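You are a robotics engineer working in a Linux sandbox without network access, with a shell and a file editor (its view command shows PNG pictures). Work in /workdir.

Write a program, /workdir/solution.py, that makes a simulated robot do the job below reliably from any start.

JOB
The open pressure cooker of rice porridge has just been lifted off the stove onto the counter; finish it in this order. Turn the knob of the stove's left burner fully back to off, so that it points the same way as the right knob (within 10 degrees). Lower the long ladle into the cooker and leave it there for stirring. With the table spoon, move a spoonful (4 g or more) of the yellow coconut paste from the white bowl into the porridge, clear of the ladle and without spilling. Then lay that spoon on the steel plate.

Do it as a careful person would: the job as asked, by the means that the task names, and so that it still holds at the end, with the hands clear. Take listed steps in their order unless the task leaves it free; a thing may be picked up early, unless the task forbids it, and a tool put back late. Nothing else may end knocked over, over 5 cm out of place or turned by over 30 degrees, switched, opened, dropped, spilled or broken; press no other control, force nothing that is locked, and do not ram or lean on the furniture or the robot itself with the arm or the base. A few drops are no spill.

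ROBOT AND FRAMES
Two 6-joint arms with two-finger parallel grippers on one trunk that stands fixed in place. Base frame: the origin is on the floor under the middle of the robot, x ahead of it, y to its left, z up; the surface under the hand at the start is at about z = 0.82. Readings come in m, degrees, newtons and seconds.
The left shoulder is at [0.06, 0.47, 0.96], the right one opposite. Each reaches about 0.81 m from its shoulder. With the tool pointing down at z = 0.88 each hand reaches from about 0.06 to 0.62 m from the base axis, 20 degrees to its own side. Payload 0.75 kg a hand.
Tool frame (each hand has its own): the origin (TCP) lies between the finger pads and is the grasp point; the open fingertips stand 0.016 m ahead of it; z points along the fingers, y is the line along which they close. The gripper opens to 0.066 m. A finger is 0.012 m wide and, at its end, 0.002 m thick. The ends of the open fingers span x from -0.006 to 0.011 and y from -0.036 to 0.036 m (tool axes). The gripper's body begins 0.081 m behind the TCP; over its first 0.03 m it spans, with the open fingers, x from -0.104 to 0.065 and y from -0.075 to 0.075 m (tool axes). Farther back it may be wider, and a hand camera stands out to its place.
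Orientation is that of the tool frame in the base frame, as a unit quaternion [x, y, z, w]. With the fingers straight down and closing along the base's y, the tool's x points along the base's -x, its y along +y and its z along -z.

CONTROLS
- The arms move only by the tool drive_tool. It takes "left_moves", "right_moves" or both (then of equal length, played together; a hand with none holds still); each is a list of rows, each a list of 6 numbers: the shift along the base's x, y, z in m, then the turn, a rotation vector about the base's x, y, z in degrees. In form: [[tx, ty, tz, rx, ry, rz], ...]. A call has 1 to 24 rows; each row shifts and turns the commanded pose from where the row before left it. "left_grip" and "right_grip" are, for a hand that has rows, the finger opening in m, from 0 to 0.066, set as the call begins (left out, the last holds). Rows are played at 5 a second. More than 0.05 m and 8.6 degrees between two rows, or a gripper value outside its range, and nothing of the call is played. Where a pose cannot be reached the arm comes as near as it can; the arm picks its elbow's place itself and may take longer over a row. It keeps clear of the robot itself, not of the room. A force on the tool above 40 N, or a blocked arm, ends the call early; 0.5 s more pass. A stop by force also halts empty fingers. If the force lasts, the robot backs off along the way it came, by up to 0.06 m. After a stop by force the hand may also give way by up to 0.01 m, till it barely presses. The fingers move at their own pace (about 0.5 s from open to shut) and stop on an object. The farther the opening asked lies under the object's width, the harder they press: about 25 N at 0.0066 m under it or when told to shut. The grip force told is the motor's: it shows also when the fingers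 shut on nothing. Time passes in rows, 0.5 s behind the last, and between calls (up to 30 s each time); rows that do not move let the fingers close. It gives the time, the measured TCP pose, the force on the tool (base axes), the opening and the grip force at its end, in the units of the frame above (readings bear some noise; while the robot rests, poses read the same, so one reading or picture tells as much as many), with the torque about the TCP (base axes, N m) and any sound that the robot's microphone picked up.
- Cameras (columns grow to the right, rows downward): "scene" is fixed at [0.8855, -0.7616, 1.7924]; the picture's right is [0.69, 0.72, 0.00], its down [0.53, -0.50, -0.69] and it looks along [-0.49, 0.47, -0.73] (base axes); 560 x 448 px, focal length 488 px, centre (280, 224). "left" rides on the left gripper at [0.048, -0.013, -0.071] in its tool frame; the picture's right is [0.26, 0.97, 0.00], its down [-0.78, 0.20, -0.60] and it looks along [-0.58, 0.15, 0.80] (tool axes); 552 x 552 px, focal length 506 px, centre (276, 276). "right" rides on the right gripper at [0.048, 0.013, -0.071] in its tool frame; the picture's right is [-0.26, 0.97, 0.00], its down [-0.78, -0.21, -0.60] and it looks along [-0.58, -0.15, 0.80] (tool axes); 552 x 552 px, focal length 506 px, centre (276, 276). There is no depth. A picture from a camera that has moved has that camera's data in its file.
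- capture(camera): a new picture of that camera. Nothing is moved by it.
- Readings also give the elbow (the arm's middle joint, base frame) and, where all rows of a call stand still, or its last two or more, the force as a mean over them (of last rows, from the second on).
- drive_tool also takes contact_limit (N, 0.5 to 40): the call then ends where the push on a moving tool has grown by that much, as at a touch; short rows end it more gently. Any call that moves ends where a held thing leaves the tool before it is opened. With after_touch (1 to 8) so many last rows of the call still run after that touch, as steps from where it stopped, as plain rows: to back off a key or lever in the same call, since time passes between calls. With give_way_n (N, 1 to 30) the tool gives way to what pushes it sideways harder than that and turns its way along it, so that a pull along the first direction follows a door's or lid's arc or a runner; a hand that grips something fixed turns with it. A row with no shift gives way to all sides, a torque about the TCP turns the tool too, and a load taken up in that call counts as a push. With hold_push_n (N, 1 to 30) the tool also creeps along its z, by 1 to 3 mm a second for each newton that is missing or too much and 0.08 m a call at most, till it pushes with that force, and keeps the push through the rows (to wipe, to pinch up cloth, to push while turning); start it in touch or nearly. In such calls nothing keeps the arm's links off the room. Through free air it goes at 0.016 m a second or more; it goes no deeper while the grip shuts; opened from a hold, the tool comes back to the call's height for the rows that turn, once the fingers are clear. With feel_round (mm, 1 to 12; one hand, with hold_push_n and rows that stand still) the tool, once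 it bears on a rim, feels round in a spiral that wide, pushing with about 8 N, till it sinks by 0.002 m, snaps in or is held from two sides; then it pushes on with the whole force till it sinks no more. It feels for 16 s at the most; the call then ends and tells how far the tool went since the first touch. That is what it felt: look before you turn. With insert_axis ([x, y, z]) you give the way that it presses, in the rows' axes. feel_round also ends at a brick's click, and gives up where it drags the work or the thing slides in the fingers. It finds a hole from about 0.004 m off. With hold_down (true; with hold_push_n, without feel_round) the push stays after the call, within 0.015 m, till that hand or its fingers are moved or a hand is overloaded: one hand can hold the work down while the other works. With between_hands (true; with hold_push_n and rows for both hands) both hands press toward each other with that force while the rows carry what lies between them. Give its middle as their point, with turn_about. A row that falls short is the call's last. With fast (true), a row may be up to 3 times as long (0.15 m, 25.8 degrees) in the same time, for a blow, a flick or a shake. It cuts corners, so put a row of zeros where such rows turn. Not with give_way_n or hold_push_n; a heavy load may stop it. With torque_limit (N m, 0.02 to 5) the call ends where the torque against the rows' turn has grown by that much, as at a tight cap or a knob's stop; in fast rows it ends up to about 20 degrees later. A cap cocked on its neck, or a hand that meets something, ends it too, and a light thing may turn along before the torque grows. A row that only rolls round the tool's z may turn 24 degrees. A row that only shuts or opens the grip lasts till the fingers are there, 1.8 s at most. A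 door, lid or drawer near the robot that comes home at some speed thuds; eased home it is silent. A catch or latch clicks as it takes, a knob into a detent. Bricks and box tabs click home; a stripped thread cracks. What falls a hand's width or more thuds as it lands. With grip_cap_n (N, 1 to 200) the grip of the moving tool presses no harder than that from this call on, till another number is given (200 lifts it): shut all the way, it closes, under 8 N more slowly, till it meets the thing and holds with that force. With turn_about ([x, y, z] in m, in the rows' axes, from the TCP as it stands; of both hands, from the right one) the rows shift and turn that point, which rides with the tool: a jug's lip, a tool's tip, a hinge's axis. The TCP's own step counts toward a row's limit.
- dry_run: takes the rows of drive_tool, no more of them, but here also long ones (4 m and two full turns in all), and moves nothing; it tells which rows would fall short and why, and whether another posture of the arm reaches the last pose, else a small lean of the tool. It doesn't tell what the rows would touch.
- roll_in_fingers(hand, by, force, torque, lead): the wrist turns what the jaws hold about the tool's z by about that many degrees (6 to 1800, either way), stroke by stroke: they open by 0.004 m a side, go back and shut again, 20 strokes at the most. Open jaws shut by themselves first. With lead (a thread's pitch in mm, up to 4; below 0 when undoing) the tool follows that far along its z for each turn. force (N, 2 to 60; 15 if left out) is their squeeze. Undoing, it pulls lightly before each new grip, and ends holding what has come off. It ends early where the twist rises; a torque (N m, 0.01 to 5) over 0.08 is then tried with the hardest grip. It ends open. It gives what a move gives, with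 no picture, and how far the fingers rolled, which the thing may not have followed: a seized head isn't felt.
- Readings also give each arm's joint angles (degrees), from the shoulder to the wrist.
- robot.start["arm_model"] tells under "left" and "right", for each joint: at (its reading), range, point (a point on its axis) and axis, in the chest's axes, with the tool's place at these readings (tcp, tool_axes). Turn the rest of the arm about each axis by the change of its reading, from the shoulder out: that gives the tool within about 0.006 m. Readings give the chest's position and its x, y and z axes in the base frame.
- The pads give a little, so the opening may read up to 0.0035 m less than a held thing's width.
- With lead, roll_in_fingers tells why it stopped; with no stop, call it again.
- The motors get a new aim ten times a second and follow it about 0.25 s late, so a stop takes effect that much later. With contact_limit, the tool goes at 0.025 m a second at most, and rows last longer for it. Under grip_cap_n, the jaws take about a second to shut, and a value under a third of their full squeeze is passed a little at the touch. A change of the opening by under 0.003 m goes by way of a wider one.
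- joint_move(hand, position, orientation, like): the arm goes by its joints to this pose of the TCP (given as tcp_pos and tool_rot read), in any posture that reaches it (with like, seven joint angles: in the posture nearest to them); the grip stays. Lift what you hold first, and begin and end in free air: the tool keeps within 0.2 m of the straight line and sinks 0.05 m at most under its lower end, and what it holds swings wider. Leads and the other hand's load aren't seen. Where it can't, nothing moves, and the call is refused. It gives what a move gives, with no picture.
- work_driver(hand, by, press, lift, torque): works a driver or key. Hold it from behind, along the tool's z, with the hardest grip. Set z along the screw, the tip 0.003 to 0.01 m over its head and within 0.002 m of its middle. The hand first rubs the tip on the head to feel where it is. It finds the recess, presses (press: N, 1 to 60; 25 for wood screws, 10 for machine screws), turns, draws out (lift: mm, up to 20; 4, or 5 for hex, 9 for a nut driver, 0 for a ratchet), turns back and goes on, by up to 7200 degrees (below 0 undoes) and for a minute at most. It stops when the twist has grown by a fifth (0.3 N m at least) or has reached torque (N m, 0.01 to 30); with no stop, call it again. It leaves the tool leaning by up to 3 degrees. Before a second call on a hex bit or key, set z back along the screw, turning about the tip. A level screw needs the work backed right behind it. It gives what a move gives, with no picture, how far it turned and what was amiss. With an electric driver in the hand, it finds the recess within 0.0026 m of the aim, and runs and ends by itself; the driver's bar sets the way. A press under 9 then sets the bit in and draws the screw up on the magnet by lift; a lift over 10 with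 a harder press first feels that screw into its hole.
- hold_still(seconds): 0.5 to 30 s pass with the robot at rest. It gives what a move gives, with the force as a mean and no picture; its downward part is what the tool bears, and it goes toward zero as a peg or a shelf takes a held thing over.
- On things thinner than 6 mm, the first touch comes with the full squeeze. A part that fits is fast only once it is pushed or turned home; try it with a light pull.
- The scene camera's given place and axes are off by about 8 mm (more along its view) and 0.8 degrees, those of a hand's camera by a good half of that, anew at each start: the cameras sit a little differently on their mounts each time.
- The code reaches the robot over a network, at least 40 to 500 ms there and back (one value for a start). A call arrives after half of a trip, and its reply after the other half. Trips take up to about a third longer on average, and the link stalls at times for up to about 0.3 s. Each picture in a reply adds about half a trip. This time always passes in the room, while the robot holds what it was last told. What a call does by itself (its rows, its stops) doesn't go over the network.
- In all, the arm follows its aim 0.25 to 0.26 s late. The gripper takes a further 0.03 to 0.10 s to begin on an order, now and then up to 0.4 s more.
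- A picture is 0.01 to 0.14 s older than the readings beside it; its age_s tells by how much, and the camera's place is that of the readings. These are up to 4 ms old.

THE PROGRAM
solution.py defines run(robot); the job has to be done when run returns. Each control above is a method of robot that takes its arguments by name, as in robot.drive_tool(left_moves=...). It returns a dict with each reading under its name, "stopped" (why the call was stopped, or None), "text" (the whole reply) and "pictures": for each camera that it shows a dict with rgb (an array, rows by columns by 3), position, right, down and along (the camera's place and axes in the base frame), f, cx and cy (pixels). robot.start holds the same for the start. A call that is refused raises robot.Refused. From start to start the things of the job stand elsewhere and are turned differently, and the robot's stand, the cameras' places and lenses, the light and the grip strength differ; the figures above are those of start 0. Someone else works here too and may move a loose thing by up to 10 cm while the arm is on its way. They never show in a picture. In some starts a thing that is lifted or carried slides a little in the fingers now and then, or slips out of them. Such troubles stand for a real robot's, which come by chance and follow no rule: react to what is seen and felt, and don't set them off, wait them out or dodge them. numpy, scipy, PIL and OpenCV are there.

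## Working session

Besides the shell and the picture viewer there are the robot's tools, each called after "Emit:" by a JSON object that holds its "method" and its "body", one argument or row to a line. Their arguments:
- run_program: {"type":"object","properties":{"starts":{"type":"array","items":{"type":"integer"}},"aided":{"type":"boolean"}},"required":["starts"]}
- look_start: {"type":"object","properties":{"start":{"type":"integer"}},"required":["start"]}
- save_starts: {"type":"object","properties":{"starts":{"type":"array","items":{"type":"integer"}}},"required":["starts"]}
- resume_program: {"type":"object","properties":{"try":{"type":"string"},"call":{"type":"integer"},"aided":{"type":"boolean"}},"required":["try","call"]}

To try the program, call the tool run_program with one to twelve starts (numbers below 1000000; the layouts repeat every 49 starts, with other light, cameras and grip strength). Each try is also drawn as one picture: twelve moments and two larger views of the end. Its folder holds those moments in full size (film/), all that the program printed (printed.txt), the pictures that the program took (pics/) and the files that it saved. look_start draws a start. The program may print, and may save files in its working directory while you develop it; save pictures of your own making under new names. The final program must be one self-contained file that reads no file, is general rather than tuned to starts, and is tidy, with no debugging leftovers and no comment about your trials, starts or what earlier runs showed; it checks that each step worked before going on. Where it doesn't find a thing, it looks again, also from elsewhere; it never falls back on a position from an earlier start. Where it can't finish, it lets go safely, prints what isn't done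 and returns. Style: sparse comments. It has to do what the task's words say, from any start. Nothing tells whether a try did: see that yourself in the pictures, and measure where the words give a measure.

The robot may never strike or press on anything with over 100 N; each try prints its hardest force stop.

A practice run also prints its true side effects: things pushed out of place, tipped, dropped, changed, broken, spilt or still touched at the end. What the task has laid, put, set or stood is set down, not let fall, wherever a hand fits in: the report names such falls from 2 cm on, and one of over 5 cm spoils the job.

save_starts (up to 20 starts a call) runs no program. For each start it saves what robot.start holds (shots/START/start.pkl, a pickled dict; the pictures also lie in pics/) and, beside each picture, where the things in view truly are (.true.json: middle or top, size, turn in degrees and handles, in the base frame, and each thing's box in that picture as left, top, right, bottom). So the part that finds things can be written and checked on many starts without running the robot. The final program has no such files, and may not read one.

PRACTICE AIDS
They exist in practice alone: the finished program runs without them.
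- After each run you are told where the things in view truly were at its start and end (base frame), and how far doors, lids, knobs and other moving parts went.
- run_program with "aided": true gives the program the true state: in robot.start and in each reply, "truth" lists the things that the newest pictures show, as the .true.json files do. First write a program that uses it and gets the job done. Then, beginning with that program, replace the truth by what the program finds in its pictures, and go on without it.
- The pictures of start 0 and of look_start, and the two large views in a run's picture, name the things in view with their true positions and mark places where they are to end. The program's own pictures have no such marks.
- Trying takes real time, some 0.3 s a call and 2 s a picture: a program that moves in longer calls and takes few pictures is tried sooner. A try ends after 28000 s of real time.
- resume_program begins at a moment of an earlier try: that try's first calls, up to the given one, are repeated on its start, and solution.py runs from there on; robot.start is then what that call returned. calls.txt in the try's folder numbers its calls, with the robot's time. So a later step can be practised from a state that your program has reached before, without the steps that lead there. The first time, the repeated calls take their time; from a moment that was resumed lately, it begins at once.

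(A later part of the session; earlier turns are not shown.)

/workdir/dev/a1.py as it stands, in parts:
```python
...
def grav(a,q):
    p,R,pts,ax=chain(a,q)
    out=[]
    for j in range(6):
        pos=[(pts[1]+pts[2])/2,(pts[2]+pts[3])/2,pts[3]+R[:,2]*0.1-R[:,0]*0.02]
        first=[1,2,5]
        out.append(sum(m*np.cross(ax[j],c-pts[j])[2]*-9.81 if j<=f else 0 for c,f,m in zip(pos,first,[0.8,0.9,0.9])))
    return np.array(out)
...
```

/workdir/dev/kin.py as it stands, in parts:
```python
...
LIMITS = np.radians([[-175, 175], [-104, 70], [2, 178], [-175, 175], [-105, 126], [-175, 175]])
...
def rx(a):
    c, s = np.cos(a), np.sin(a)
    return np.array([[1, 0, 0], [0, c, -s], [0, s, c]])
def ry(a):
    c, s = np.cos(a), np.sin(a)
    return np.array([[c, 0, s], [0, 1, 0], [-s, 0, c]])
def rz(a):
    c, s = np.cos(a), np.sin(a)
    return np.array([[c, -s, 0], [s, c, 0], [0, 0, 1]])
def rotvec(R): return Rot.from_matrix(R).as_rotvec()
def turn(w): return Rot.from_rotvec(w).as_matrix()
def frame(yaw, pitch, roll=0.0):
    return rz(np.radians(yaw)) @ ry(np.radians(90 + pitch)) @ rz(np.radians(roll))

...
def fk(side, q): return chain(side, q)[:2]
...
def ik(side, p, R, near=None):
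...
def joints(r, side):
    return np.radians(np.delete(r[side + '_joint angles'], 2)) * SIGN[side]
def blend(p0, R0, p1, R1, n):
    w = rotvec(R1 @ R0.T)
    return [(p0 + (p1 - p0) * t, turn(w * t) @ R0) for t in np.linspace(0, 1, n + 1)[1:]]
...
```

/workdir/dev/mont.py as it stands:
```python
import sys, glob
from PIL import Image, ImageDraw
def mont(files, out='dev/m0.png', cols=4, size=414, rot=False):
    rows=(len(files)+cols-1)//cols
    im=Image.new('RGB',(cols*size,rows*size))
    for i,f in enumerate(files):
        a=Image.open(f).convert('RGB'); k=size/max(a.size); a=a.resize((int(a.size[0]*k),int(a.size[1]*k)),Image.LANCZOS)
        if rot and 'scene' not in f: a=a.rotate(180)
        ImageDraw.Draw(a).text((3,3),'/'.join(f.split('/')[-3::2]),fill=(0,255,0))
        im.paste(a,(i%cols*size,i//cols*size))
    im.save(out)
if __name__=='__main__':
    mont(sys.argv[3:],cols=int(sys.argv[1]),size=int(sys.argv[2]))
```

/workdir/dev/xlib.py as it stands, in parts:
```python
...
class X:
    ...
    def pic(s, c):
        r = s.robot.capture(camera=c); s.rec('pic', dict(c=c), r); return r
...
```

```bash
cd /workdir/dev; cat > vis0.py <<'E'
import numpy as np, cv2
from kin import *
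from scipy.ndimage import map_coordinates
from scipy.optimize import least_squares
class View:
    def __init__(s,pic):
        s.rgb=np.asarray(pic['rgb']); s.pos=np.array(pic['position'],float)
        s.R=Rot.from_matrix(np.array([pic['right'],pic['down'],pic['along']],float).T).as_matrix()
        s.f,s.c=pic['f'],np.array([pic['cx'],pic['cy']])-0.5
        s.g=cv2.GaussianBlur(s.rgb.astype(np.float32).mean(2),(0,0),1.0)
    def project(s,P,pose=None):
        pos,R=pose or (s.pos,s.R)
        c=(P-pos)@R
        return c[...,:2]/np.maximum(c[...,2:],1e-3)*s.f+s.c
    def ray(s,uv,pose=None):
        pos,R=pose or (s.pos,s.R)
        uv=np.asarray(uv,float); d=np.concatenate([(uv-s.c)/s.f,np.ones(uv.shape[:-1]+(1,))],-1)
        return d@R.T
    def on_plane(s,uv,z,pose=None):
        pos,R=pose or (s.pos,s.R)
        d=s.ray(uv,pose); return pos+d*((z-pos[2])/d[...,2:])
    def sample(s,img,uv): return map_coordinates(img,[uv[...,1],uv[...,0]],order=1,mode='nearest')
def circle(c,r,z,n=120):
    a=np.linspace(0,2*np.pi,n,endpoint=False); d=np.c_[np.cos(a),np.sin(a),0*a]
    return np.array([c[0],c[1],z])+r*d,d
FM={}
def fmask(side):
    m=np.zeros((552,552),np.uint8)
    for poly in ([[0,135],[98,122],[98,195],[0,365]],[[432,205],[552,255],[552,552],[440,552],[397,260]]):
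        cv2.fillPoly(m,[np.array(poly)],1)
    return (m if side=='left' else m[:,::-1]).astype(np.float32)
E
cat > a3.py <<'E'
from vis0 import *
import pickle,sys
np.set_printoptions(precision=1,suppress=True,linewidth=170)
M=fmask('left'); out={}
for run in ('005_start2','005_start4','005_start5'):
    L=pickle.load(open(f'../runs/{run}/log.pkl','rb')); out[run]=[]
    for e in L:
        if e['kind']!='pic': continue
        v=View(e['r']['pictures']['left']); T={t['name']:t for t in e['r']['truth'] if 'centre' in t}
        P1,D1=circle(T['steel plate']['centre'],0.104,0.84); P2,D2=circle(T['white bowl of coconut paste']['centre'],0.066,0.879)
        P=np.r_[P1,P2];D=np.r_[D1,D2]
        pose=lambda x:(v.pos+x[:3]*1e-3,turn(np.radians(x[3:]))@v.R)
        def geo(x):
            uv=v.project(P,pose(x)); t=v.project(P+np.cross([0,0,1],D)*1e-3,pose(x))-uv; n=np.c_[t[:,1],-t[:,0]]; n/=np.linalg.norm(n,axis=1,keepdims=True)
            n*=np.sign(((v.project(P+D*1e-3,pose(x))-uv)*n).sum(1))[:,None]
            ok=(uv>3).all(1)&(uv<548).all(1)&(v.sample(M,uv)<0.1)
            return uv,n,ok
        g3=cv2.GaussianBlur(v.g,(0,0),3); best=(-1,0)
        for a in np.arange(-5,5.1,0.75):
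          for b in np.arange(-5,5.1,0.75):
            for c in (-3,0,3):
              x=np.r_[0,0,0,v.R@[a,b,c]]; uv,n,ok=geo(x)
              sc=(np.clip(v.sample(g3,uv-4*n)-v.sample(g3,uv+4*n),-40,40)*ok).sum()
              if sc>best[0]: best=(sc,x)
        x=best[1]
        for w in (14,10,6,4,3):
            uv,n,ok=geo(x); s=np.arange(-w,w+.1,0.25); S=uv[:,None]+n[:,None]*s[None,:,None]
            d=v.sample(v.g,S-n[:,None])-v.sample(v.g,S+n[:,None]); k=d.argmax(1); ok&=d.max(1)>25
            tgt=uv+n*s[k][:,None]
            f=least_squares(lambda x:np.r_[((v.project(P,pose(x))-tgt)*n).sum(1)[ok],x[:3]*0.05,x[3:]*0.1],x,loss='cauchy',f_scale=0.7); x=f.x
        r=f.fun[:-6]; pos,R=pose(x)
        lr=e['last']; tp=np.array(lr['left_tcp_pos']); tR=Rot.from_quat(lr['left_tool_rot']).as_matrix()
        tcp=pos+R@v.R.T@(tp-v.pos)
        q=ik('left',tp,tR,joints(lr,'left'))
        good=ok[:120].sum()>25 and ok[120:].sum()>35 and np.median(abs(r))<0.6
        if good:
            out[run].append((q,v.pos,v.R,pos,R,tp,tR))
            print(run,np.degrees(q).round(0),'cam',x[:3],'tcp',(tcp-tp)*1e3,'rot',x[3:],'tool',tR.T@x[3:],ok[:120].sum(),ok[120:].sum(),np.median(abs(r)).round(2))
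pickle.dump(out,open('poses.pkl','wb'))
E
python3 a3.py | awk 'NR%2==0' | cut -c5-
```

```text
start2 [-55.   9.  71.  -3. 103. -62.] cam [7.5 9.3 4.7] tcp [ 5.6 11.3  4.2] rot [0.5 1.  1.9] tool [-0.5  1.  -1.9] 67 62 0.43
start2 [-29.   2.  93.   4.  98.  48.] cam [-2.9  5.7 -1.2] tcp [-0.6  6.9 -1.2] rot [ 0.4 -0.6  2.7] tool [-0.1 -0.1 -2.8] 73 44 0.23
start2 [-39.  -2.  78.  15. 111.  55.] cam [ 0.4  5.7 -2.8] tcp [ 2.2  6.7 -2.7] rot [ 0.1 -0.3  2.8] tool [ 0.5  0.2 -2.8] 79 109 0.27
start2 [-10. -34. 128. -16.  80.  48.] cam [ 2.9 -0.9 -2.8] tcp [ 3.   0.7 -4.2] rot [0.4 1.5 1.7] tool [ 0.6  0.9 -2. ] 61 103 0.47
start2 [-58.   4.  87.   1.  89. -65.] cam [4.9 6.  8. ] tcp [2.9 8.5 7.4] rot [0.8 1.1 1.9] tool [-0.9  1.  -1.9] 63 53 0.31
start2 [-60.   7.  79.   0.  95. -61.] cam [5.9 4.9 3.8] tcp [4.6 8.  3.6] rot [1.1 0.6 2. ] tool [-1.1  0.6 -2. ] 58 78 0.27
start2 [-55.   8.  74.  -6. 101. -74.] cam [ 3.4 11.8  4.5] tcp [ 1.8 13.1  4.2] rot [0.3 0.7 1.5] tool [-0.4  0.6 -1.5] 92 43 0.37
start2 [-49.  -3.  93.  -1.  92. -36.] cam [1.1 8.  0.8] tcp [ 0.8 10.2  0.6] rot [0.6 0.2 1.8] tool [-0.5  0.4 -1.8] 51 59 0.26
start2 [-37. -12. 109.  -1.  85.  18.] cam [ 3.7  4.4 -1.2] tcp [ 4.1  6.5 -1.9] rot [0.6 0.6 2. ] tool [ 0.1  0.8 -2.1] 52 100 0.26
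start2 [-28.  14.  52.  17. 118.  99.] cam [-11.1   4.4   0. ] tcp [-7.7  4.1 -0.2] rot [ 0.1 -1.1  3.8] tool [ 0.1  0.2 -3.9] 104 60 0.29
start4 [-27. -15. 105.  -1.  92.  41.] cam [-4.   5.   3.9] tcp [-2.4  7.9  3. ] rot [ 1.5 -0.2  2.1] tool [-0.7  1.3 -2.1] 63 103 0.25
start4 [-52.   5.  90.  -2.  86. -62.] cam [ 0.4 -4.1 10.9] tcp [-0.4 -0.9 11.4] rot [1.5 0.1 1.8] tool [-1.4 -0.2 -1.9] 51 37 0.26
start4 [ -49.   40.   27.   -3.  113. -114.] cam [ 0.9 -7.5 -1.3] tcp [-0.6 -4.2  0.8] rot [ 2.3 -1.2  3.5] tool [ 0.3 -2.5 -3.6] 76 50 0.27
start4 [-45.  16.  71.  -5. 100. -53.] cam [ 4.  -5.2 10.8] tcp [ 2.3 -1.3 11.2] rot [2.  0.6 2.1] tool [-1.7  0.5 -2.4] 46 43 0.26
start4 [-25.  11.  76.   3. 100.  68.] cam [-12.4   2.8   7.1] tcp [-8.4  5.9  5.8] rot [ 2.2 -1.6  2.6] tool [-1.2  2.  -3. ] 49 114 0.27
start4 [-50.  11.  74.  20. 114.  34.] cam [ 0.8  5.1 11. ] tcp [ 2.5  6.9 11.3] rot [ 0.6 -1.   2.3] tool [ 0.1  0.7 -2.5] 63 106 0.27
start4 [-28.   5.  78. -26. 100. -52.] cam [ 23.3 -10.9  11.5] tcp [16.3 -4.7 10.6] rot [3.9 4.6 1.6] tool [-4.2  2.3 -4.1] 58 60 0.28
start4 [-53.  17.  73.  -5.  98. -70.] cam [ 3.3 -7.6  8.8] tcp [ 2.  -3.6 10.1] rot [2.3 0.  2.2] tool [-1.9 -0.4 -2.5] 63 42 0.26
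start4 [-37.  34.  40. -26. 116. -74.] cam [ 6.9 -9.3  4.9] tcp [ 4.3 -4.1  6.1] rot [3.5 1.2 2.3] tool [-2.3 -0.5 -3.7] 37 60 0.23
start4 [-22.  -1.  84.   9.  91.  92.] cam [-6.   1.2 13.3] tcp [-3.6  4.5 11.8] rot [ 2.3 -0.3  3.1] tool [ 1.1  2.5 -2.7] 43 98 0.36
start5 [-23.  -3.  92.  12.  86.  87.] cam [-10.7  -6.5   0.9] tcp [-5.  -6.4  1.5] rot [-0.4 -1.9  4.8] tool [-0.9  0.7 -5.1] 48 109 0.26
start5 [-33.  41.  30.  24. 119. 112.] cam [ -8.2 -10.8   6.6] tcp [ -3.7 -10.6   5.4] rot [ 1.3 -2.5  4.5] tool [ 0.7  1.3 -5.1] 45 80 0.28
start5 [-24.  -0.  79.   8. 116.  51.] cam [ 3.2  0.8 -3.8] tcp [ 6.1  1.9 -3.7] rot [ 0.1 -0.7  4.4] tool [ 0.5 -0.6 -4.4] 94 109 0.25
start5 [-10.   3.  87.  -0.  91. 103.] cam [-10.7  -6.7   4. ] tcp [-5.1 -6.6  3.4] rot [ 0.6 -1.   5. ] tool [-0.8  0.8 -5.1] 51 78 0.49
start5 [-32.   3.  83.  15. 105.  54.] cam [-7.  -3.8 -3.2] tcp [-1.7 -2.6 -2.4] rot [-0.1 -2.6  4.5] tool [-1.  -0.4 -5.1] 65 107 0.28
start5 [-17.   1.  86.   3. 102.  62.] cam [-6.3 -6.2 -1.3] tcp [-1.3 -4.1 -1.5] rot [ 0.8 -1.5  4.7] tool [-1.1 -0.1 -4.9] 68 106 0.25
start5 [-45.  16.  54. -11. 113. -70.] cam [15.9 14.4  8.2] tcp [11.1 15.4  7. ] rot [-0.4  2.4  3.7] tool [ 0.2  2.3 -3.8] 86 72 0.26
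start5 [-52.  20.  56.  -7. 109. -78.] cam [13.9  7.2  7.2] tcp [9.3 9.6 6.7] rot [0.4 1.7 4.2] tool [-0.5  1.7 -4.2] 78 69 0.5
start5 [-55. -28. 122.   3.  79. -34.] cam [ 8.6 -0.5  8.9] tcp [8.  3.6 7.9] rot [-0.1  1.   4.4] tool [-0.   0.8 -4.5] 72 91 0.43
start5 [ -9.  15.  75.  -2.  92. 115.] cam [-10.5  -6.1   7.4] tcp [-5.2 -6.5  6.4] rot [ 0.9 -0.7  5.1] tool [-0.3  1.1 -5.1] 49 81 0.29
start5 [-49.  19.  61.  -3. 115. -42.] cam [17.5  4.4  5.8] tcp [14.4  7.4  5.3] rot [0.6 1.2 4.2] tool [ 0.6  1.8 -4. ] 65 90 0.47
```

```bash
cd /workdir/dev; cat > a4.py <<'E'
from kin import *
import pickle
from scipy.optimize import least_squares
np.set_printoptions(precision=2,suppress=True,linewidth=170)
exec(open('a1.py').read().split("a='left'")[0])
D=pickle.load(open('poses.pkl','rb'))
for run,d in D.items():
  for mode in (0,1):
    def res(x):
        o=[]
        for q,cp,cR,pos,R,tp,tR in d:
            g=grav('left',q)
            dq=np.radians(x[:6]+mode*(x[12:18]*g+x[18:24]*np.tanh(g/0.05)))
            p1,R1=fk('left',q+dq); p0,R0=fk('left',q)
            lp=R0.T@(cp-p0)+x[6:9]*1e-3; lR=turn(np.radians(x[9:12]))@R0.T@cR
            P=p1+R1@lp; RR=R1@lR
            # error of points 0.33 m ahead of the camera
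            for v in ([0,0,0.33],[.1,0,.33],[-.1,0,.33],[0,.1,.33],[0,-.1,.33]):
                o+=list((P+RR@v-pos-R@v)*1e3/2)
            o+=list((P-pos)*1e3/4)
        return np.r_[o,x[:6]*0.5,x[6:9]/3,x[9:12]/0.4,x[12:]*0.5]
    f=least_squares(res,np.zeros(24),loss='soft_l1'); r=f.fun[:-24].reshape(-1,6,3)
    print(run,len(d),'dq',f.x[:6],'mount',f.x[6:12],f.x[12:] if mode else '','res mm',np.median(np.linalg.norm(r[:,0],axis=1))*2,np.median(np.linalg.norm(r[:,5],axis=1))*4,'raw',np.median(np.linalg.norm(res(np.zeros(24))[:-24].reshape(-1,6,3)[:,0],axis=1))*2)
E
python3 a4.py
```

```text
005_start2 20 dq [-0.14 -0.84  0.01  0.71  1.04 -2.29] mount [-3.56  4.14  3.36  0.13  0.46 -0.1 ]  res mm 2.2106328997669062 6.75249845165685 raw 15.110561044663928
005_start2 20 dq [-0.05  0.51  1.97  0.58  1.73 -2.12] mount [-2.37  4.17  4.83  0.07  0.25 -0.09] [-0.   -0.22 -1.23  0.09  0.65  0.06 -0.    0.51  1.97 -0.06  0.08  0.98] res mm 1.7392955081269474 6.772256455593183 raw 15.110561044663928
005_start4 20 dq [-0.83  0.38 -1.14  2.06  1.58 -3.  ] mount [ 0.8  -3.18 -6.67  0.11  0.74 -0.04]  res mm 2.2002613400201327 8.442103066039653 raw 16.332839305337895
005_start4 20 dq [-0.73  0.45  2.85  1.98  1.18 -2.91] mount [ 1.02 -3.4  -8.01  0.03  0.74 -0.04] [ 0.   -0.11 -1.62 -0.19  1.08 -0.05 -0.    0.45  2.85  0.04  0.02 -0.27] res mm 1.669281201635143 7.712386355665982 raw 16.332839305337895
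005_start5 22 dq [ 0.1  -0.6   0.41  0.05  0.05 -4.62] mount [-8.32  0.93 -2.99 -0.4   0.64 -0.08]  res mm 2.511430419575577 7.953713806385313 raw 14.252146326669067
005_start5 22 dq [ 0.13 -0.05  3.13  0.01  0.02 -4.5 ] mount [-8.38  1.18 -2.14 -0.38  0.57 -0.08] [-0.   -0.12 -1.46  1.54  0.88  0.17  0.   -0.05  3.13 -0.16  0.04  0.7 ] res mm 2.216769193806084 7.855615438768421 raw 14.252146326669067
```

```bash
cd /workdir; cat > dev/xarm.py <<'E'
import pickle
LOG = []
class Arm:
    def __init__(s, robot, side, offset=np.zeros(6)):
        s.robot, s.side, s.offset = robot, side, np.radians(offset)
        s.read(robot.start)
    def read(s, r):
        a = s.side; s.reply = r
        s.rp, s.rR = np.array(r[a+'_tcp_pos']), Rot.from_quat(r[a+'_tool_rot']).as_matrix()
        q = joints(r, a); s.q = q
        p0, R0 = fk(a, q); p1, R1 = fk(a, q + s.offset)
        s.p, s.R = s.rp + p1 - p0, R1 @ R0.T @ s.rR
        s.gap, s.force = r[a+'_finger_gap'], np.array(r[a+'_force'])
    def play(s, qs, grip=None, wait=0, quiet=False, **k):
        p, R = s.rp, s.rR; rows = []
        for q in qs:
            p1, R1 = fk(s.side, q)
            rows.append([float(v) for v in np.r_[p1 - p, np.degrees(rotvec(R1 @ R.T))]]); p, R = p1, R1
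        rows += [[0.0]*6]*wait
        if grip is not None: k[s.side+'_grip'] = grip
        for i in range(0, len(rows), 24):
            r = s.robot.drive_tool(**{s.side+'_moves': rows[i:i+24]}, **k)
            s.read(r)
            extra = [l for l in r['text'].split('\n') if not l.startswith(('left','right','t:','chest'))]
            if extra: print('   !!', extra)
            if r['stopped']: break
        return r
    def line(s, *way, step=0.03, ang=7, **k):
        p, R, q, qs = s.p, s.R, s.q + s.offset, []
        for p1, R1 in way:
            n = int(max(1, np.ceil(np.linalg.norm(p1-p)/step), np.ceil(np.degrees(np.linalg.norm(rotvec(R1@R.T)))/ang)))
            for pp, RR in blend(p, R, np.array(p1), R1, n):
                q = ik(s.side, pp, RR, q)
                assert q is not None and (q > LIMITS[:,0]).all() and (q < LIMITS[:,1]).all(), (pp, q)
                qs.append(q - s.offset)
            p, R = np.array(p1), R1
        return s.play(qs, **k)
    def swing(s, p, R, **k):
        q1 = ik(s.side, np.array(p), R) - s.offset
        for n in range(1, 200):
            qs = np.linspace(s.q, q1, n+1); P = [fk(s.side, q) for q in qs]
            if all(np.linalg.norm(a[0]-b[0]) < 0.04 and np.linalg.norm(rotvec(a[1]@b[1].T)) < 0.135 for a, b in zip(P, P[1:])): break
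        return s.play(qs[1:], **k)
    def settle(s, p, R, tol=0.002, n=3):
        for i in range(n):
            if np.linalg.norm(s.p-p) < tol: break
            s.line((np.array(p), R))
    def still(s, n=1, **k): return s.play([], wait=n, **k)
    def show(s, tag):
        z = s.R[:,2]
        print(f"{tag} t={s.reply['t']} p={s.p.round(4)} yaw={np.degrees(np.arctan2(z[1],z[0])):.0f} pitch={np.degrees(-np.arcsin(z[2])):.1f} F={s.force} gap={s.gap} gf={s.reply[s.side+'_gripper_force']} q={np.degrees(s.q).round(0)}")
def pic(robot, c, arms=()):
    r = robot.capture(camera=c); LOG.append(dict(c=c, r=r, arms={a.side: (a.q, a.p, a.R, a.gap) for a in arms}))
    pickle.dump(LOG, open('log.pkl', 'wb')); return r
def thing(r, name): return [t for t in r['truth'] if t['name'] == name and 'centre' in t][0]
def tell(r, *names):
    for t in r['truth']:
        if t['name'] in names: print('     ', {k: v for k, v in t.items() if k not in ('size','box','axis','shut_open','moves','pivot')})
def look_pose(side, eye, at, yaw_up=None):
    mount = np.array([0.048, -0.013 if side == 'left' else 0.013, -0.071]); sg = 1 if side == 'left' else -1
    C = Rot.from_matrix(np.array([[0.26*sg,0.97,0],[-0.78,0.2*sg,-0.6],[-0.58,0.15*sg,0.8]]).T).as_matrix()
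    d = np.array(at, float)-eye; d /= np.linalg.norm(d)
    yaw = np.degrees(np.arctan2(d[1], d[0])); pitch = np.degrees(-np.arcsin(d[2]))
    R = frame(yaw, pitch+36); a = R @ C[:,2]; w = np.cross(a, d); R = turn(w/np.linalg.norm(w)*np.arccos(a@d)) @ R
    return eye - R @ mount, R
np.set_printoptions(suppress=True, linewidth=200)
E
cat > dev/e3.py <<'E'
def run(robot):
    L = Arm(robot, 'left', [0.1,-0.6,0.41,0.05,0.05,-4.62]); Rt = Arm(robot, 'right'); A = (L, Rt)
    sp = thing(robot.start, 'spoon'); bowl = np.array(thing(robot.start, 'white bowl of coconut paste')['centre'])
    yaw = sp['yaw']; s = rz(np.radians(yaw))[:,0]; G = 48
    g = np.array(sp['centre']) - s*0.045; R = frame(yaw, G); up = np.array([0,0,1.0])
    Rt.swing(*look_pose('right', np.array([0.24,-0.16,1.06]), [0.37,0.13,0.84]))
    g[2] = 0.90
    L.swing(g+up*0.08, R, grip=0.035); L.line((g, R)); L.show('above')
    g[2] = 0.86
    L.line((g, R)); L.settle(g, R); L.show('low'); pic(robot,'left',A)
    L.line((g-up*0.008, R), step=0.004); L.show('pre')
    L.line((g-up*0.035, R), step=0.003, contact_limit=6); L.show('touch'); pic(robot,'left',A)
    L.line((L.p+up*0.002, R)); L.show('eased')
    L.still(3, grip=0.0); L.show('shut'); pic(robot,'left',A); tell(pic(robot,'right',A), 'spoon')
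    L.line((L.p+up*0.11, R)); L.show('lifted'); pic(robot,'left',A); tell(pic(robot,'right',A), 'spoon')
E
cat dev/kin.py dev/xarm.py dev/e3.py > solution.py
```

```text
(no output)
```

Emit:
{"method": "run_program", "body": {
  "starts": [5],
  "aided": true
}}

```text
start 5: the program ran to its end; ended at 16 s after 15 calls; force stops 0; side effects: paste spoon is still touched; picture: runs/006_start5/film.png
truly, at the start (base frame, m): left burner knob middle [0.666, 0.02, 0.873], turned to 90.0 degrees (shut 0.0, open 180.0); ladle middle [0.298, -0.397, 0.825], turned -89.0 degrees; pressure cooker middle [0.432, -0.177, 0.89], turned 0.0 degrees; spoon middle [0.269, 0.115, 0.829], turned -86.0 degrees; white bowl of coconut paste middle [0.47, 0.13, 0.85], turned -90.0 degrees; steel plate top [0.357, 0.365, 0.821], turned 96.0 degrees; steel plate middle [0.357, 0.365, 0.83], turned 96.0 degrees
truly, at the end (base frame, m): left burner knob middle [0.666, 0.02, 0.873], turned to 90.0 degrees (shut 0.0, open 180.0); ladle middle [0.298, -0.397, 0.825], turned -89.0 degrees; pressure cooker middle [0.432, -0.177, 0.89], turned 0.0 degrees; spoon middle [0.264, 0.116, 0.933], turned -86.0 degrees; white bowl of coconut paste middle [0.47, 0.13, 0.85], turned -90.0 degrees; steel plate top [0.357, 0.365, 0.821], turned 96.0 degrees; steel plate middle [0.357, 0.365, 0.83], turned 96.0 degrees
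truly, parts that move: left burner knob turns from 0 (shut) to 180 (open) degrees: 90 at the start, 90 to 90 on the way, 90 at the end; right pot cupboard door turns from 0 (shut) to 108 (open) degrees: 0 at the start, 0 to 0 on the way, 0 at the end; left pot cupboard door turns from 0 (shut) to 108 (open) degrees: 0 at the start, 0 to 0 on the way, 0 at the end
above t=8.5 p=[0.2695 0.1602 0.9125] yaw=-85 pitch=46.6 F=[ 3.1 -1.2  5.9] gap=0.035 gf=0.0 q=[-41.  -2. 136. -68.  31. 106.]
low t=9.5 p=[0.2648 0.1611 0.859 ] yaw=-86 pitch=48.2 F=[ 2.4 -1.1  5.6] gap=0.035 gf=0.1 q=[-42.   6. 138. -85.  28. 125.]
pre t=10.6 p=[0.2656 0.1578 0.8508] yaw=-85 pitch=47.9 F=[4.2 0.1 5.5] gap=0.035 gf=0.0 q=[-43.   8. 138. -90.  27. 130.]
   !! ["stopped in row 6 (left hand): the force on the tool changed by as much as was asked; the commanded pose now lies on the row's line, as far along as the tool got"]
touch t=12.3 p=[0.2638 0.159  0.8391] yaw=-87 pitch=48.3 F=[ 0.   0.3 -2.7] gap=0.0353 gf=1.5 q=[-42.  10. 139. -93.  28. 133.]
eased t=13.2 p=[0.2637 0.159  0.8391] yaw=-86 pitch=48.5 F=[ 9.  -4.2 -6. ] gap=0.035 gf=0.0 q=[-43.  10. 139. -93.  27. 133.]
shut t=14.6 p=[0.2637 0.1591 0.8391] yaw=-86 pitch=48.7 F=[ 6.7 -3.4 -0.2] gap=0.0091 gf=31.3 q=[-43.  10. 139. -92.  27. 132.]
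      {'name': 'spoon', 'centre': [0.268, 0.115, 0.829], 'yaw': -85.0, 'tilt': 2, 'foot_top_z': [0.819, 0.838], 'handles': [[0.265, 0.141, 0.828]]}
lifted t=16.2 p=[0.2607 0.1594 0.9426] yaw=-87 pitch=48.9 F=[ -1.2   0.  -10. ] gap=0.0091 gf=30.9 q=[-43.  -7. 132. -53.  35.  87.]
      {'name': 'spoon', 'centre': [0.264, 0.116, 0.933], 'yaw': -86.0, 'tilt': 2, 'foot_top_z': [0.923, 0.943], 'handles': [[0.262, 0.143, 0.933]]}
```

```bash
cd /workdir; python3 dev/mont.py 3 480 $(ls runs/006_start5/pics/*.png | grep -v 000_ ); tail -3 runs/006_start5/calls.txt
```

```text
13 16.2 s drive_tool
14 16.3 s capture
15 16.4 s capture
```

View /workdir/dev/m0.png

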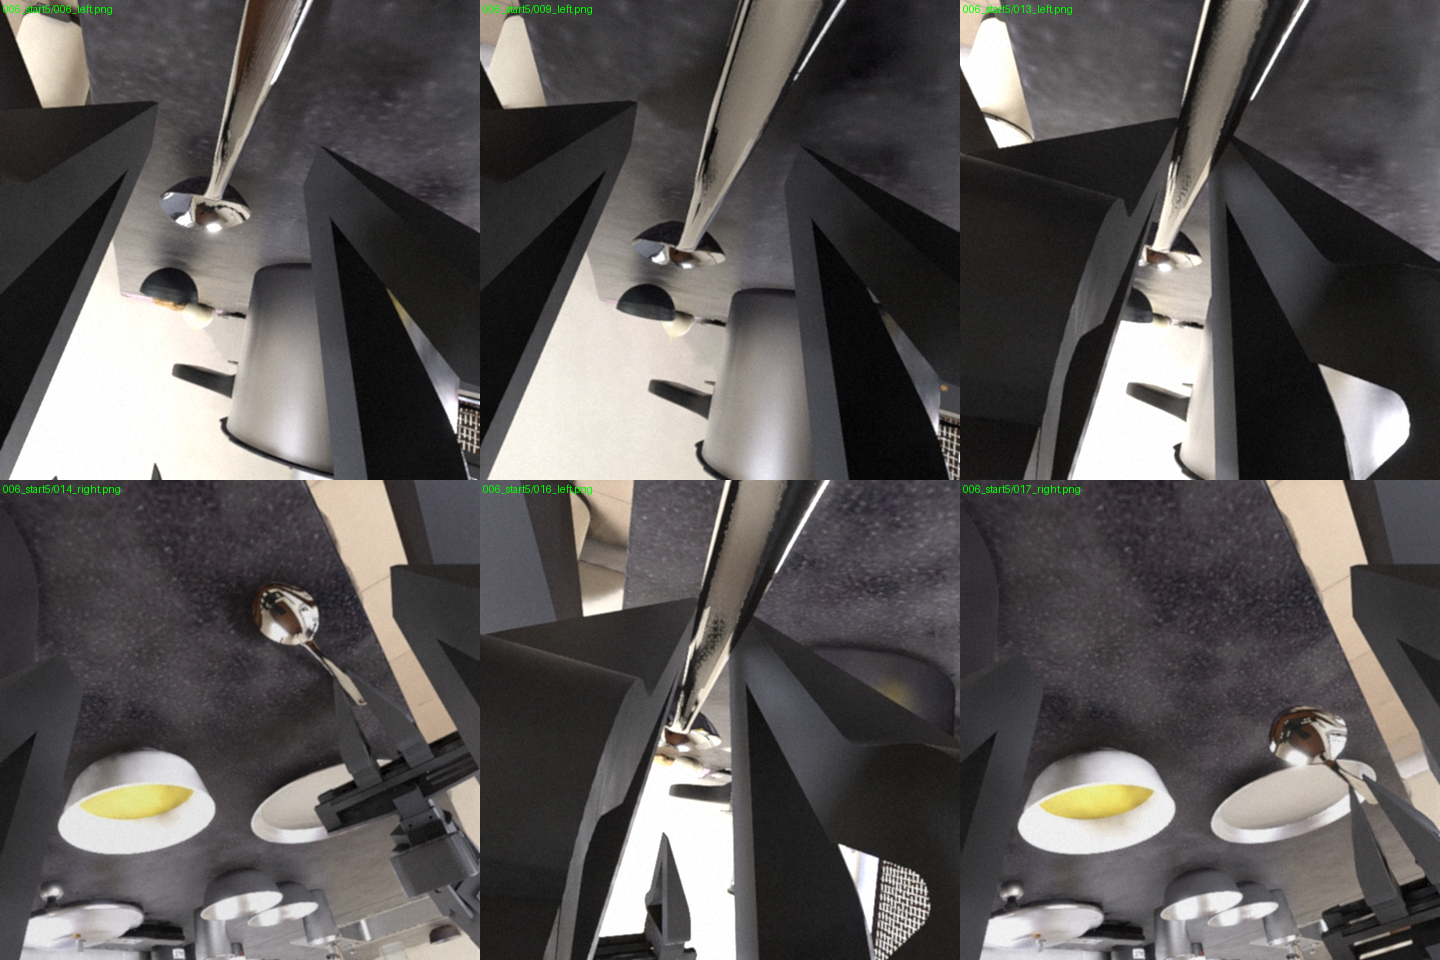

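```bash
cd /workdir; cat > dev/e4.py <<'E'
def run(robot):
    L = Arm(robot, 'left', [0.1,-0.6,0.41,0.05,0.05,-4.62]); Rt = Arm(robot, 'right'); A = (L, Rt)
    bowl = np.array([0.47,0.13,0.85]); G = 48.7; up = np.array([0,0,1.0])
    S0 = rz(np.radians(-86)); c = np.array([0.264,0.116,0.933]) + S0[:,0]*0.064
    rel_R = S0.T @ L.R; rel_p = S0.T @ (L.p - c)
    def hand(c, yaw, dip, roll=0):
        S = rz(np.radians(yaw)) @ ry(np.radians(dip)) @ rx(np.radians(roll)); return np.array(c) + S @ rel_p, S @ rel_R
    def rep(tag):
        L.show(tag); r = pic(robot,'right',A); tell(r, 'spoon', 'white bowl of coconut paste'); S = L.R @ rel_R.T; print('      bowl of spoon', (L.p - S@rel_p).round(4), 'dip', np.degrees(-np.arcsin(S[2,0])).round(1), 'roll', np.degrees(np.arctan2(S[2,1],S[2,2])).round(1))
    Rt.swing(*look_pose('right', np.array([0.30,-0.06,1.06]), [0.47,0.13,0.87]))
    Y = -40; s = rz(np.radians(Y))[:,0]; b = bowl*[1,1,0]
    L.swing(*hand(b+up*0.94, Y, 10)); L.line(hand(b+up*0.90, Y, 38)); L.settle(*hand(b+up*0.90, Y, 38)); rep('over')
    L.line(hand(b-s*0.005+up*0.848, Y, 38), step=0.008); rep('in')
    L.line(hand(b+s*0.010+up*0.844, Y, 27), step=0.004, ang=3); rep('fwd')
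    L.line(hand(b+s*0.010+up*0.865, Y, 14), hand(b+s*0.005+up*0.90, Y, 0), step=0.006, ang=3); rep('out')
    L.line(hand(b+up*0.93, Y, 0), step=0.01); rep('up'); pic(robot,'left',A); pic(robot,'scene',A)
    print([t['name'] for t in L.reply['truth']])
E
cat dev/kin.py dev/xarm.py dev/e4.py > solution.py
```

```text
(no output)
```

Emit:
{"method": "resume_program", "body": {
  "try": "006_start5",
  "call": 13,
  "aided": true
}}

```text
start 5: the program ran to its end; ended at 31 s after 15 calls; force stops 0; side effects: spilled 5 ml or g; paste spoon is still touched; the machine was left at fault (leak stove); something was spilt; picture: runs/007_start5/film.png
truly, at the start (base frame, m): left burner knob middle [0.666, 0.02, 0.873], turned to 90.0 degrees (shut 0.0, open 180.0); ladle middle [0.298, -0.397, 0.825], turned -89.0 degrees; pressure cooker middle [0.432, -0.177, 0.89], turned 0.0 degrees; spoon middle [0.269, 0.115, 0.829], turned -86.0 degrees; white bowl of coconut paste middle [0.47, 0.13, 0.85], turned -90.0 degrees; steel plate top [0.357, 0.365, 0.821], turned 96.0 degrees; steel plate middle [0.357, 0.365, 0.83], turned 96.0 degrees
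truly, at the end (base frame, m): left burner knob middle [0.666, 0.02, 0.873], turned to 90.0 degrees (shut 0.0, open 180.0); ladle middle [0.298, -0.397, 0.825], turned -89.0 degrees; pressure cooker middle [0.432, -0.177, 0.89], turned 0.0 degrees; spoon middle [0.416, 0.173, 0.929], turned -41.0 degrees; white bowl of coconut paste middle [0.481, 0.12, 0.85], turned -91.0 degrees; steel plate top [0.357, 0.365, 0.821], turned 96.0 degrees; steel plate middle [0.357, 0.365, 0.83], turned 96.0 degrees; pressure weight middle [0.735, 0.265, 0.837], turned -90.0 degrees; steel bowl middle [0.585, 0.51, 0.845], turned -90.0 degrees; lighter button middle [0.716, -0.132, 0.916], slid to -0.0 (shut 0.0, open 0.014); right burner knob middle [0.666, -0.291, 0.873], turned to 0.0 degrees (shut 0.0, open 180.0)
truly, parts that move: left burner knob turns from 0 (shut) to 180 (open) degrees: 90 at the start, 90 to 90 on the way, 90 at the end; lighter button slides from 0 (shut) to 14 (open) mm: -0 at the start, -0 to -0 on the way, -0 at the end; right burner knob turns from 0 (shut) to 180 (open) degrees: 0 at the start, 0 to 0 on the way, 0 at the end
6] yaw=-56 pitch=86.9 F=[-14.5  12.2  -6.3] gap=0.0091 gf=30.9 q=[-39.  18.  82.  -1.  77.   5.]
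      {'name': 'spoon', 'centre': [0.431, 0.163, 0.939], 'yaw': -39.0, 'tilt': 39, 'foot_top_z': [0.872, 1.006], 'handles': [[0.415, 0.176, 0.955]]}
      {'name': 'white bowl of coconut paste', 'centre': [0.47, 0.13, 0.85], 'yaw': -90.0, 'tilt': 0, 'foot_top_z': [0.82, 0.879]}
      bowl of spoon [0.4715 0.1311 0.8997] dip 38.2 roll -0.3
in t=24.1 p=[0.4061 0.1807 0.9289] yaw=-50 pitch=86.3 F=[ 3.4 -1.9  6.9] gap=0.0091 gf=31.0 q=[-40.  20.  89.  -1.  68.   5.]
      {'name': 'spoon', 'centre': [0.427, 0.162, 0.894], 'yaw': -40.0, 'tilt': 38, 'foot_top_z': [0.828, 0.96], 'handles': [[0.41, 0.175, 0.91]]}
      {'name': 'white bowl of coconut paste', 'centre': [0.47, 0.13, 0.85], 'yaw': -90.0, 'tilt': 0, 'foot_top_z': [0.82, 0.879]}
      bowl of spoon [0.4672 0.1297 0.8559] dip 37.5 roll 0.0
fwd t=26.3 p=[0.4058 0.1807 0.8948] yaw=-43 pitch=76.7 F=[ 6.1 -6.7  7.1] gap=0.0091 gf=31.2 q=[-40.  17. 102.  -1.  49.   5.]
      {'name': 'spoon', 'centre': [0.431, 0.157, 0.869], 'yaw': -41.0, 'tilt': 22, 'foot_top_z': [0.825, 0.913], 'handles': [[0.412, 0.173, 0.878]]}
      {'name': 'white bowl of coconut paste', 'centre': [0.476, 0.124, 0.853], 'yaw': -91.0, 'tilt': 8, 'foot_top_z': [0.811, 0.896]}
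      bowl of spoon [0.4756 0.1229 0.8362] dip 27.9 roll -0.0
out t=29.0 p=[0.3909 0.197  0.9003] yaw=-41 pitch=50.0 F=[ 11.9 -10.6  -4.9] gap=0.0091 gf=31.1 q=[-39.   4. 128.  -9.   8.  14.]
      {'name': 'spoon', 'centre': [0.421, 0.169, 0.894], 'yaw': -41.0, 'tilt': 8, 'foot_top_z': [0.872, 0.916], 'handles': [[0.401, 0.185, 0.89]]}
      {'name': 'white bowl of coconut paste', 'centre': [0.481, 0.12, 0.85], 'yaw': -91.0, 'tilt': 0, 'foot_top_z': [0.82, 0.879]}
      bowl of spoon [0.4734 0.1283 0.8887] dip 1.2 roll 0.1
up t=30.5 p=[0.3851 0.2011 0.9343] yaw=-41 pitch=49.3 F=[ -1.5   0.7 -11.5] gap=0.0091 gf=30.9 q=[-39.  -1. 128.  -7.  13.  12.]
      {'name': 'spoon', 'centre': [0.416, 0.173, 0.929], 'yaw': -41.0, 'tilt': 8, 'foot_top_z': [0.906, 0.951], 'handles': [[0.396, 0.19, 0.925]]}
      {'name': 'white bowl of coconut paste', 'centre': [0.481, 0.12, 0.85], 'yaw': -91.0, 'tilt': 0, 'foot_top_z': [0.82, 0.879]}
      bowl of spoon [0.4673 0.1319 0.9241] dip 0.4 roll -0.0
['left burner knob', 'ladle', 'pressure cooker', 'spoon', 'white bowl of coconut paste', 'steel plate', 'steel plate', 'pressure weight', 'steel bowl', 'lighter button', 'right burner knob']
```

```bash
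cd /workdir; python3 dev/mont.py 4 400 $(ls runs/007_start5/pics/*.png | grep -v 000_ | tail -7)
```

```text
(no output)
```

View /workdir/dev/m0.png

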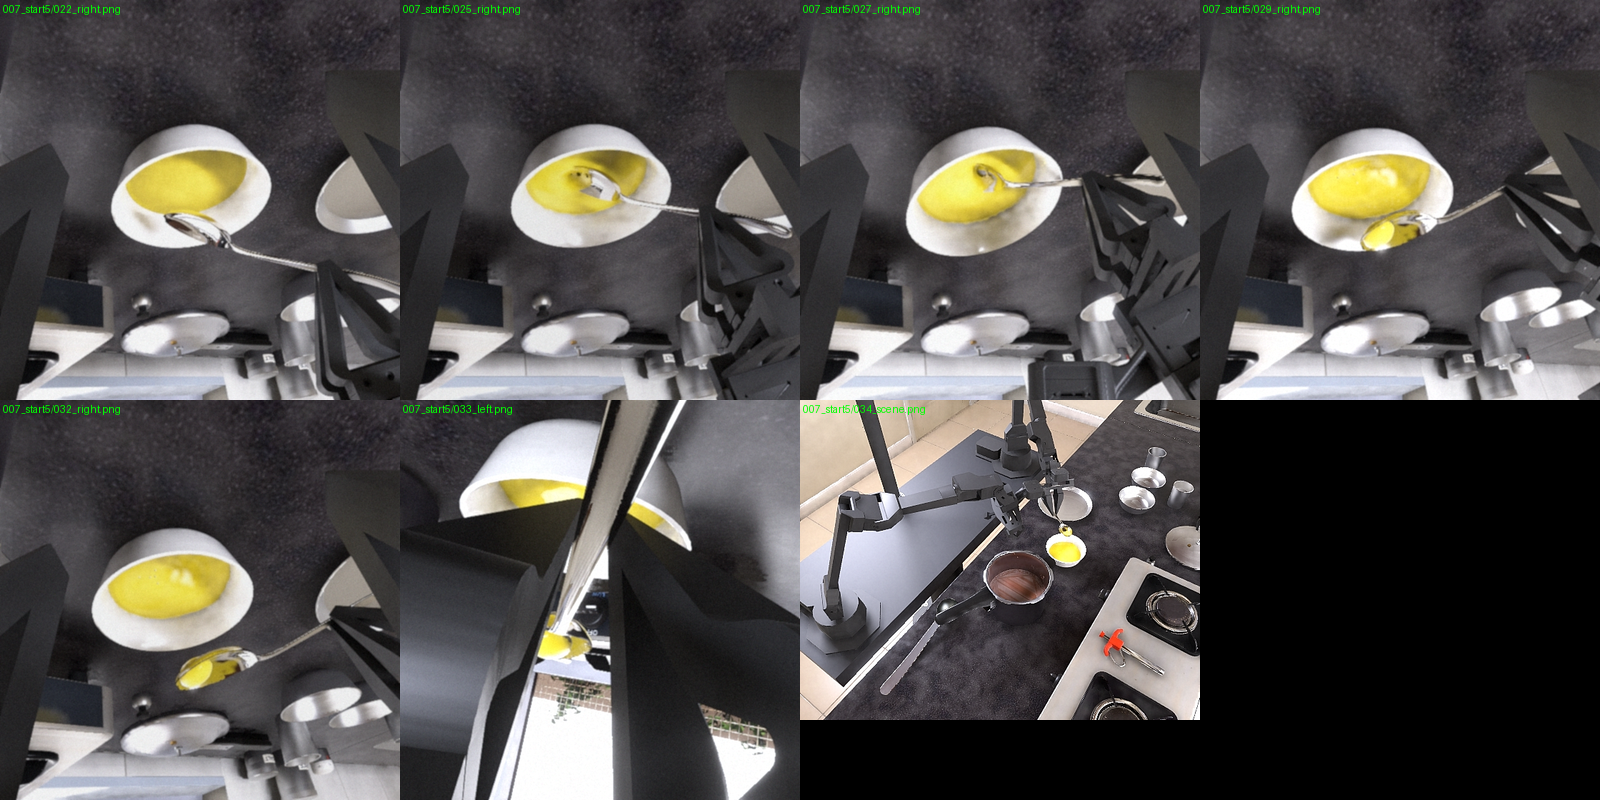

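```bash
cd /workdir; tail -4 runs/007_start5/calls.txt; cat > dev/e5.py <<'E'
def run(robot):
    L = Arm(robot, 'left', [0.1,-0.6,0.41,0.05,0.05,-4.62]); Rt = Arm(robot, 'right'); A = (L, Rt)
    up = np.array([0,0,1.0])
    S0 = rz(np.radians(-41))@ry(np.radians(-6)); c = np.array([0.416, 0.173, 0.929]) + S0[:,0]*0.064
    rel_R = S0.T @ L.R; rel_p = S0.T @ (L.p - c)
    def hand(c, yaw, dip, roll=0):
        S = rz(np.radians(yaw)) @ ry(np.radians(dip)) @ rx(np.radians(roll)); return np.array(c) + S @ rel_p, S @ rel_R
    def rep(tag):
        L.show(tag); r = pic(robot,'right',A); S = L.R @ rel_R.T; print('      bowl of spoon', (L.p - S@rel_p).round(4), 'dip', np.degrees(-np.arcsin(S[2,0])).round(1), 'roll', np.degrees(np.arctan2(S[2,1],S[2,2])).round(1))
    Rt.swing(*look_pose('right', np.array([0.36,-0.24,1.14]), [0.43,-0.10,0.94]))
    Y = -57
    L.line(hand([0.46,0.12,1.0], -45, 0), hand([0.42,-0.09,1.0], Y, 0), step=0.015); rep('over')
    for roll in (30,45,60,75,90,105,120):
        L.line(hand([0.42,-0.09,0.995], Y, 0, roll), ang=4, wait=4); rep(f'roll{roll}')
    robot.hold_still(seconds=5); rep('later')
E
cat dev/kin.py dev/xarm.py dev/e5.py > solution.py
```

```text
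25 30.5 s drive_tool
26 30.6 s capture
27 30.7 s capture
28 30.8 s capture
```

Emit:
{"method": "resume_program", "body": {
  "try": "007_start5",
  "call": 25,
  "aided": true
}}

```text
start 5: the program ran to its end; ended at 60 s after 19 calls; force stops 0; side effects: paste spoon is still touched; the machine was left at fault (leak stove); picture: runs/008_start5/film.png
truly, at the start (base frame, m): left burner knob middle [0.666, 0.02, 0.873], turned to 90.0 degrees (shut 0.0, open 180.0); ladle middle [0.298, -0.397, 0.825], turned -89.0 degrees; pressure cooker middle [0.432, -0.177, 0.89], turned 0.0 degrees; spoon middle [0.269, 0.115, 0.829], turned -86.0 degrees; white bowl of coconut paste middle [0.47, 0.13, 0.85], turned -90.0 degrees; steel plate top [0.357, 0.365, 0.821], turned 96.0 degrees; steel plate middle [0.357, 0.365, 0.83], turned 96.0 degrees
truly, at the end (base frame, m): left burner knob middle [0.666, 0.02, 0.873], turned to 90.0 degrees (shut 0.0, open 180.0); ladle middle [0.298, -0.397, 0.825], turned -89.0 degrees; pressure cooker middle [0.432, -0.177, 0.89], turned 0.0 degrees; spoon middle [0.381, -0.037, 0.993], turned -59.0 degrees; white bowl of coconut paste middle [0.481, 0.12, 0.85], turned -91.0 degrees; steel plate top [0.357, 0.365, 0.821], turned 96.0 degrees; right burner knob middle [0.666, -0.291, 0.873], turned to 0.0 degrees (shut 0.0, open 180.0); lighter button middle [0.716, -0.132, 0.916], slid to -0.0 (shut 0.0, open 0.014); steel plate middle [0.357, 0.365, 0.83], turned 96.0 degrees; gas lighter middle [0.805, -0.139, 0.915], turned -94.0 degrees
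truly, parts that move: left burner knob turns from 0 (shut) to 180 (open) degrees: 90 at the start, 90 to 90 on the way, 90 at the end; lighter button slides from 0 (shut) to 14 (open) mm: -0 at the start, -0 to -0 on the way, -0 at the end; right burner knob turns from 0 (shut) to 180 (open) degrees: 0 at the start, 0 to 0 on the way, 0 at the end
over t=36.9 p=[ 0.3659 -0.0011  1.0218] yaw=-57 pitch=53.4 F=[-10.3  17.5  -6.7] gap=0.0091 gf=31.1 q=[-57.  18.  81.  -0.  45.   4.]
      bowl of spoon [ 0.4233 -0.0895  1.0155] dip -1.8 roll 0.1
roll30 t=40.0 p=[ 0.3614 -0.0091  1.0086] yaw=-23 pitch=45.3 F=[ 0.6 -0.5  4.2] gap=0.0091 gf=30.9 q=[-68.  22.  81.  40.  50. -16.]
      bowl of spoon [ 0.4212 -0.0958  1.0005] dip -0.4 roll 29.8
roll45 t=42.3 p=[ 0.3573 -0.0048  1.0019] yaw=-12 pitch=35.7 F=[ 1.8 -0.5  4.3] gap=0.0091 gf=30.6 q=[-73.  25.  83.  58.  56. -24.]
      bowl of spoon [ 0.4199 -0.0895  0.9949] dip -0.1 roll 44.9
roll60 t=44.6 p=[ 0.3558 -0.0056  0.9987] yaw=-5 pitch=24.7 F=[0.7 1.7 2.9] gap=0.0091 gf=30.5 q=[-76.  29.  83.  72.  64. -28.]
      bowl of spoon [ 0.4201 -0.0891  0.9926] dip 0.4 roll 60.0
roll75 t=46.9 p=[ 0.3551 -0.0061  0.9971] yaw=-3 pitch=12.6 F=[-0.7  3.7  3.4] gap=0.0091 gf=30.8 q=[-78.  33.  85.  85.  71. -30.]
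      bowl of spoon [ 0.4198 -0.0894  0.9934] dip 0.3 roll 75.0
roll90 t=49.2 p=[ 0.3545 -0.0084  0.9966] yaw=-2 pitch=0.1 F=[ 1.5 -4.5  5.1] gap=0.0091 gf=31.1 q=[-79.  38.  86.  97.  78. -30.]
      bowl of spoon [ 0.4192 -0.0919  0.9964] dip -0.2 roll 90.0
roll105 t=51.5 p=[ 0.354  -0.0077  0.9925] yaw=-3 pitch=-12.0 F=[0.1 0.5 3.3] gap=0.0091 gf=30.8 q=[-78.  43.  86. 109.  86. -29.]
      bowl of spoon [ 0.419  -0.0909  0.9941] dip 0.2 roll 105.1
roll120 t=53.8 p=[ 0.3552 -0.0066  0.9915] yaw=-6 pitch=-24.0 F=[ 1.4 -4.8  3. ] gap=0.0091 gf=31.1 q=[-76.  47.  88. 121.  94. -26.]
      bowl of spoon [ 0.4192 -0.0904  0.9958] dip -0.0 roll 119.9
later t=53.8 p=[ 0.3552 -0.0066  0.9915] yaw=-6 pitch=-24.0 F=[ 1.4 -4.8  3. ] gap=0.0091 gf=31.1 q=[-76.  47.  88. 121.  94. -26.]
      bowl of spoon [ 0.4192 -0.0904  0.9958] dip -0.0 roll 119.9
```

```bash
cd /workdir; python3 dev/mont.py 5 330 $(ls runs/008_start5/pics/*.png | grep -v 000_ | tail -9) runs/008_start5/film/11*
```

```text
(no output)
```

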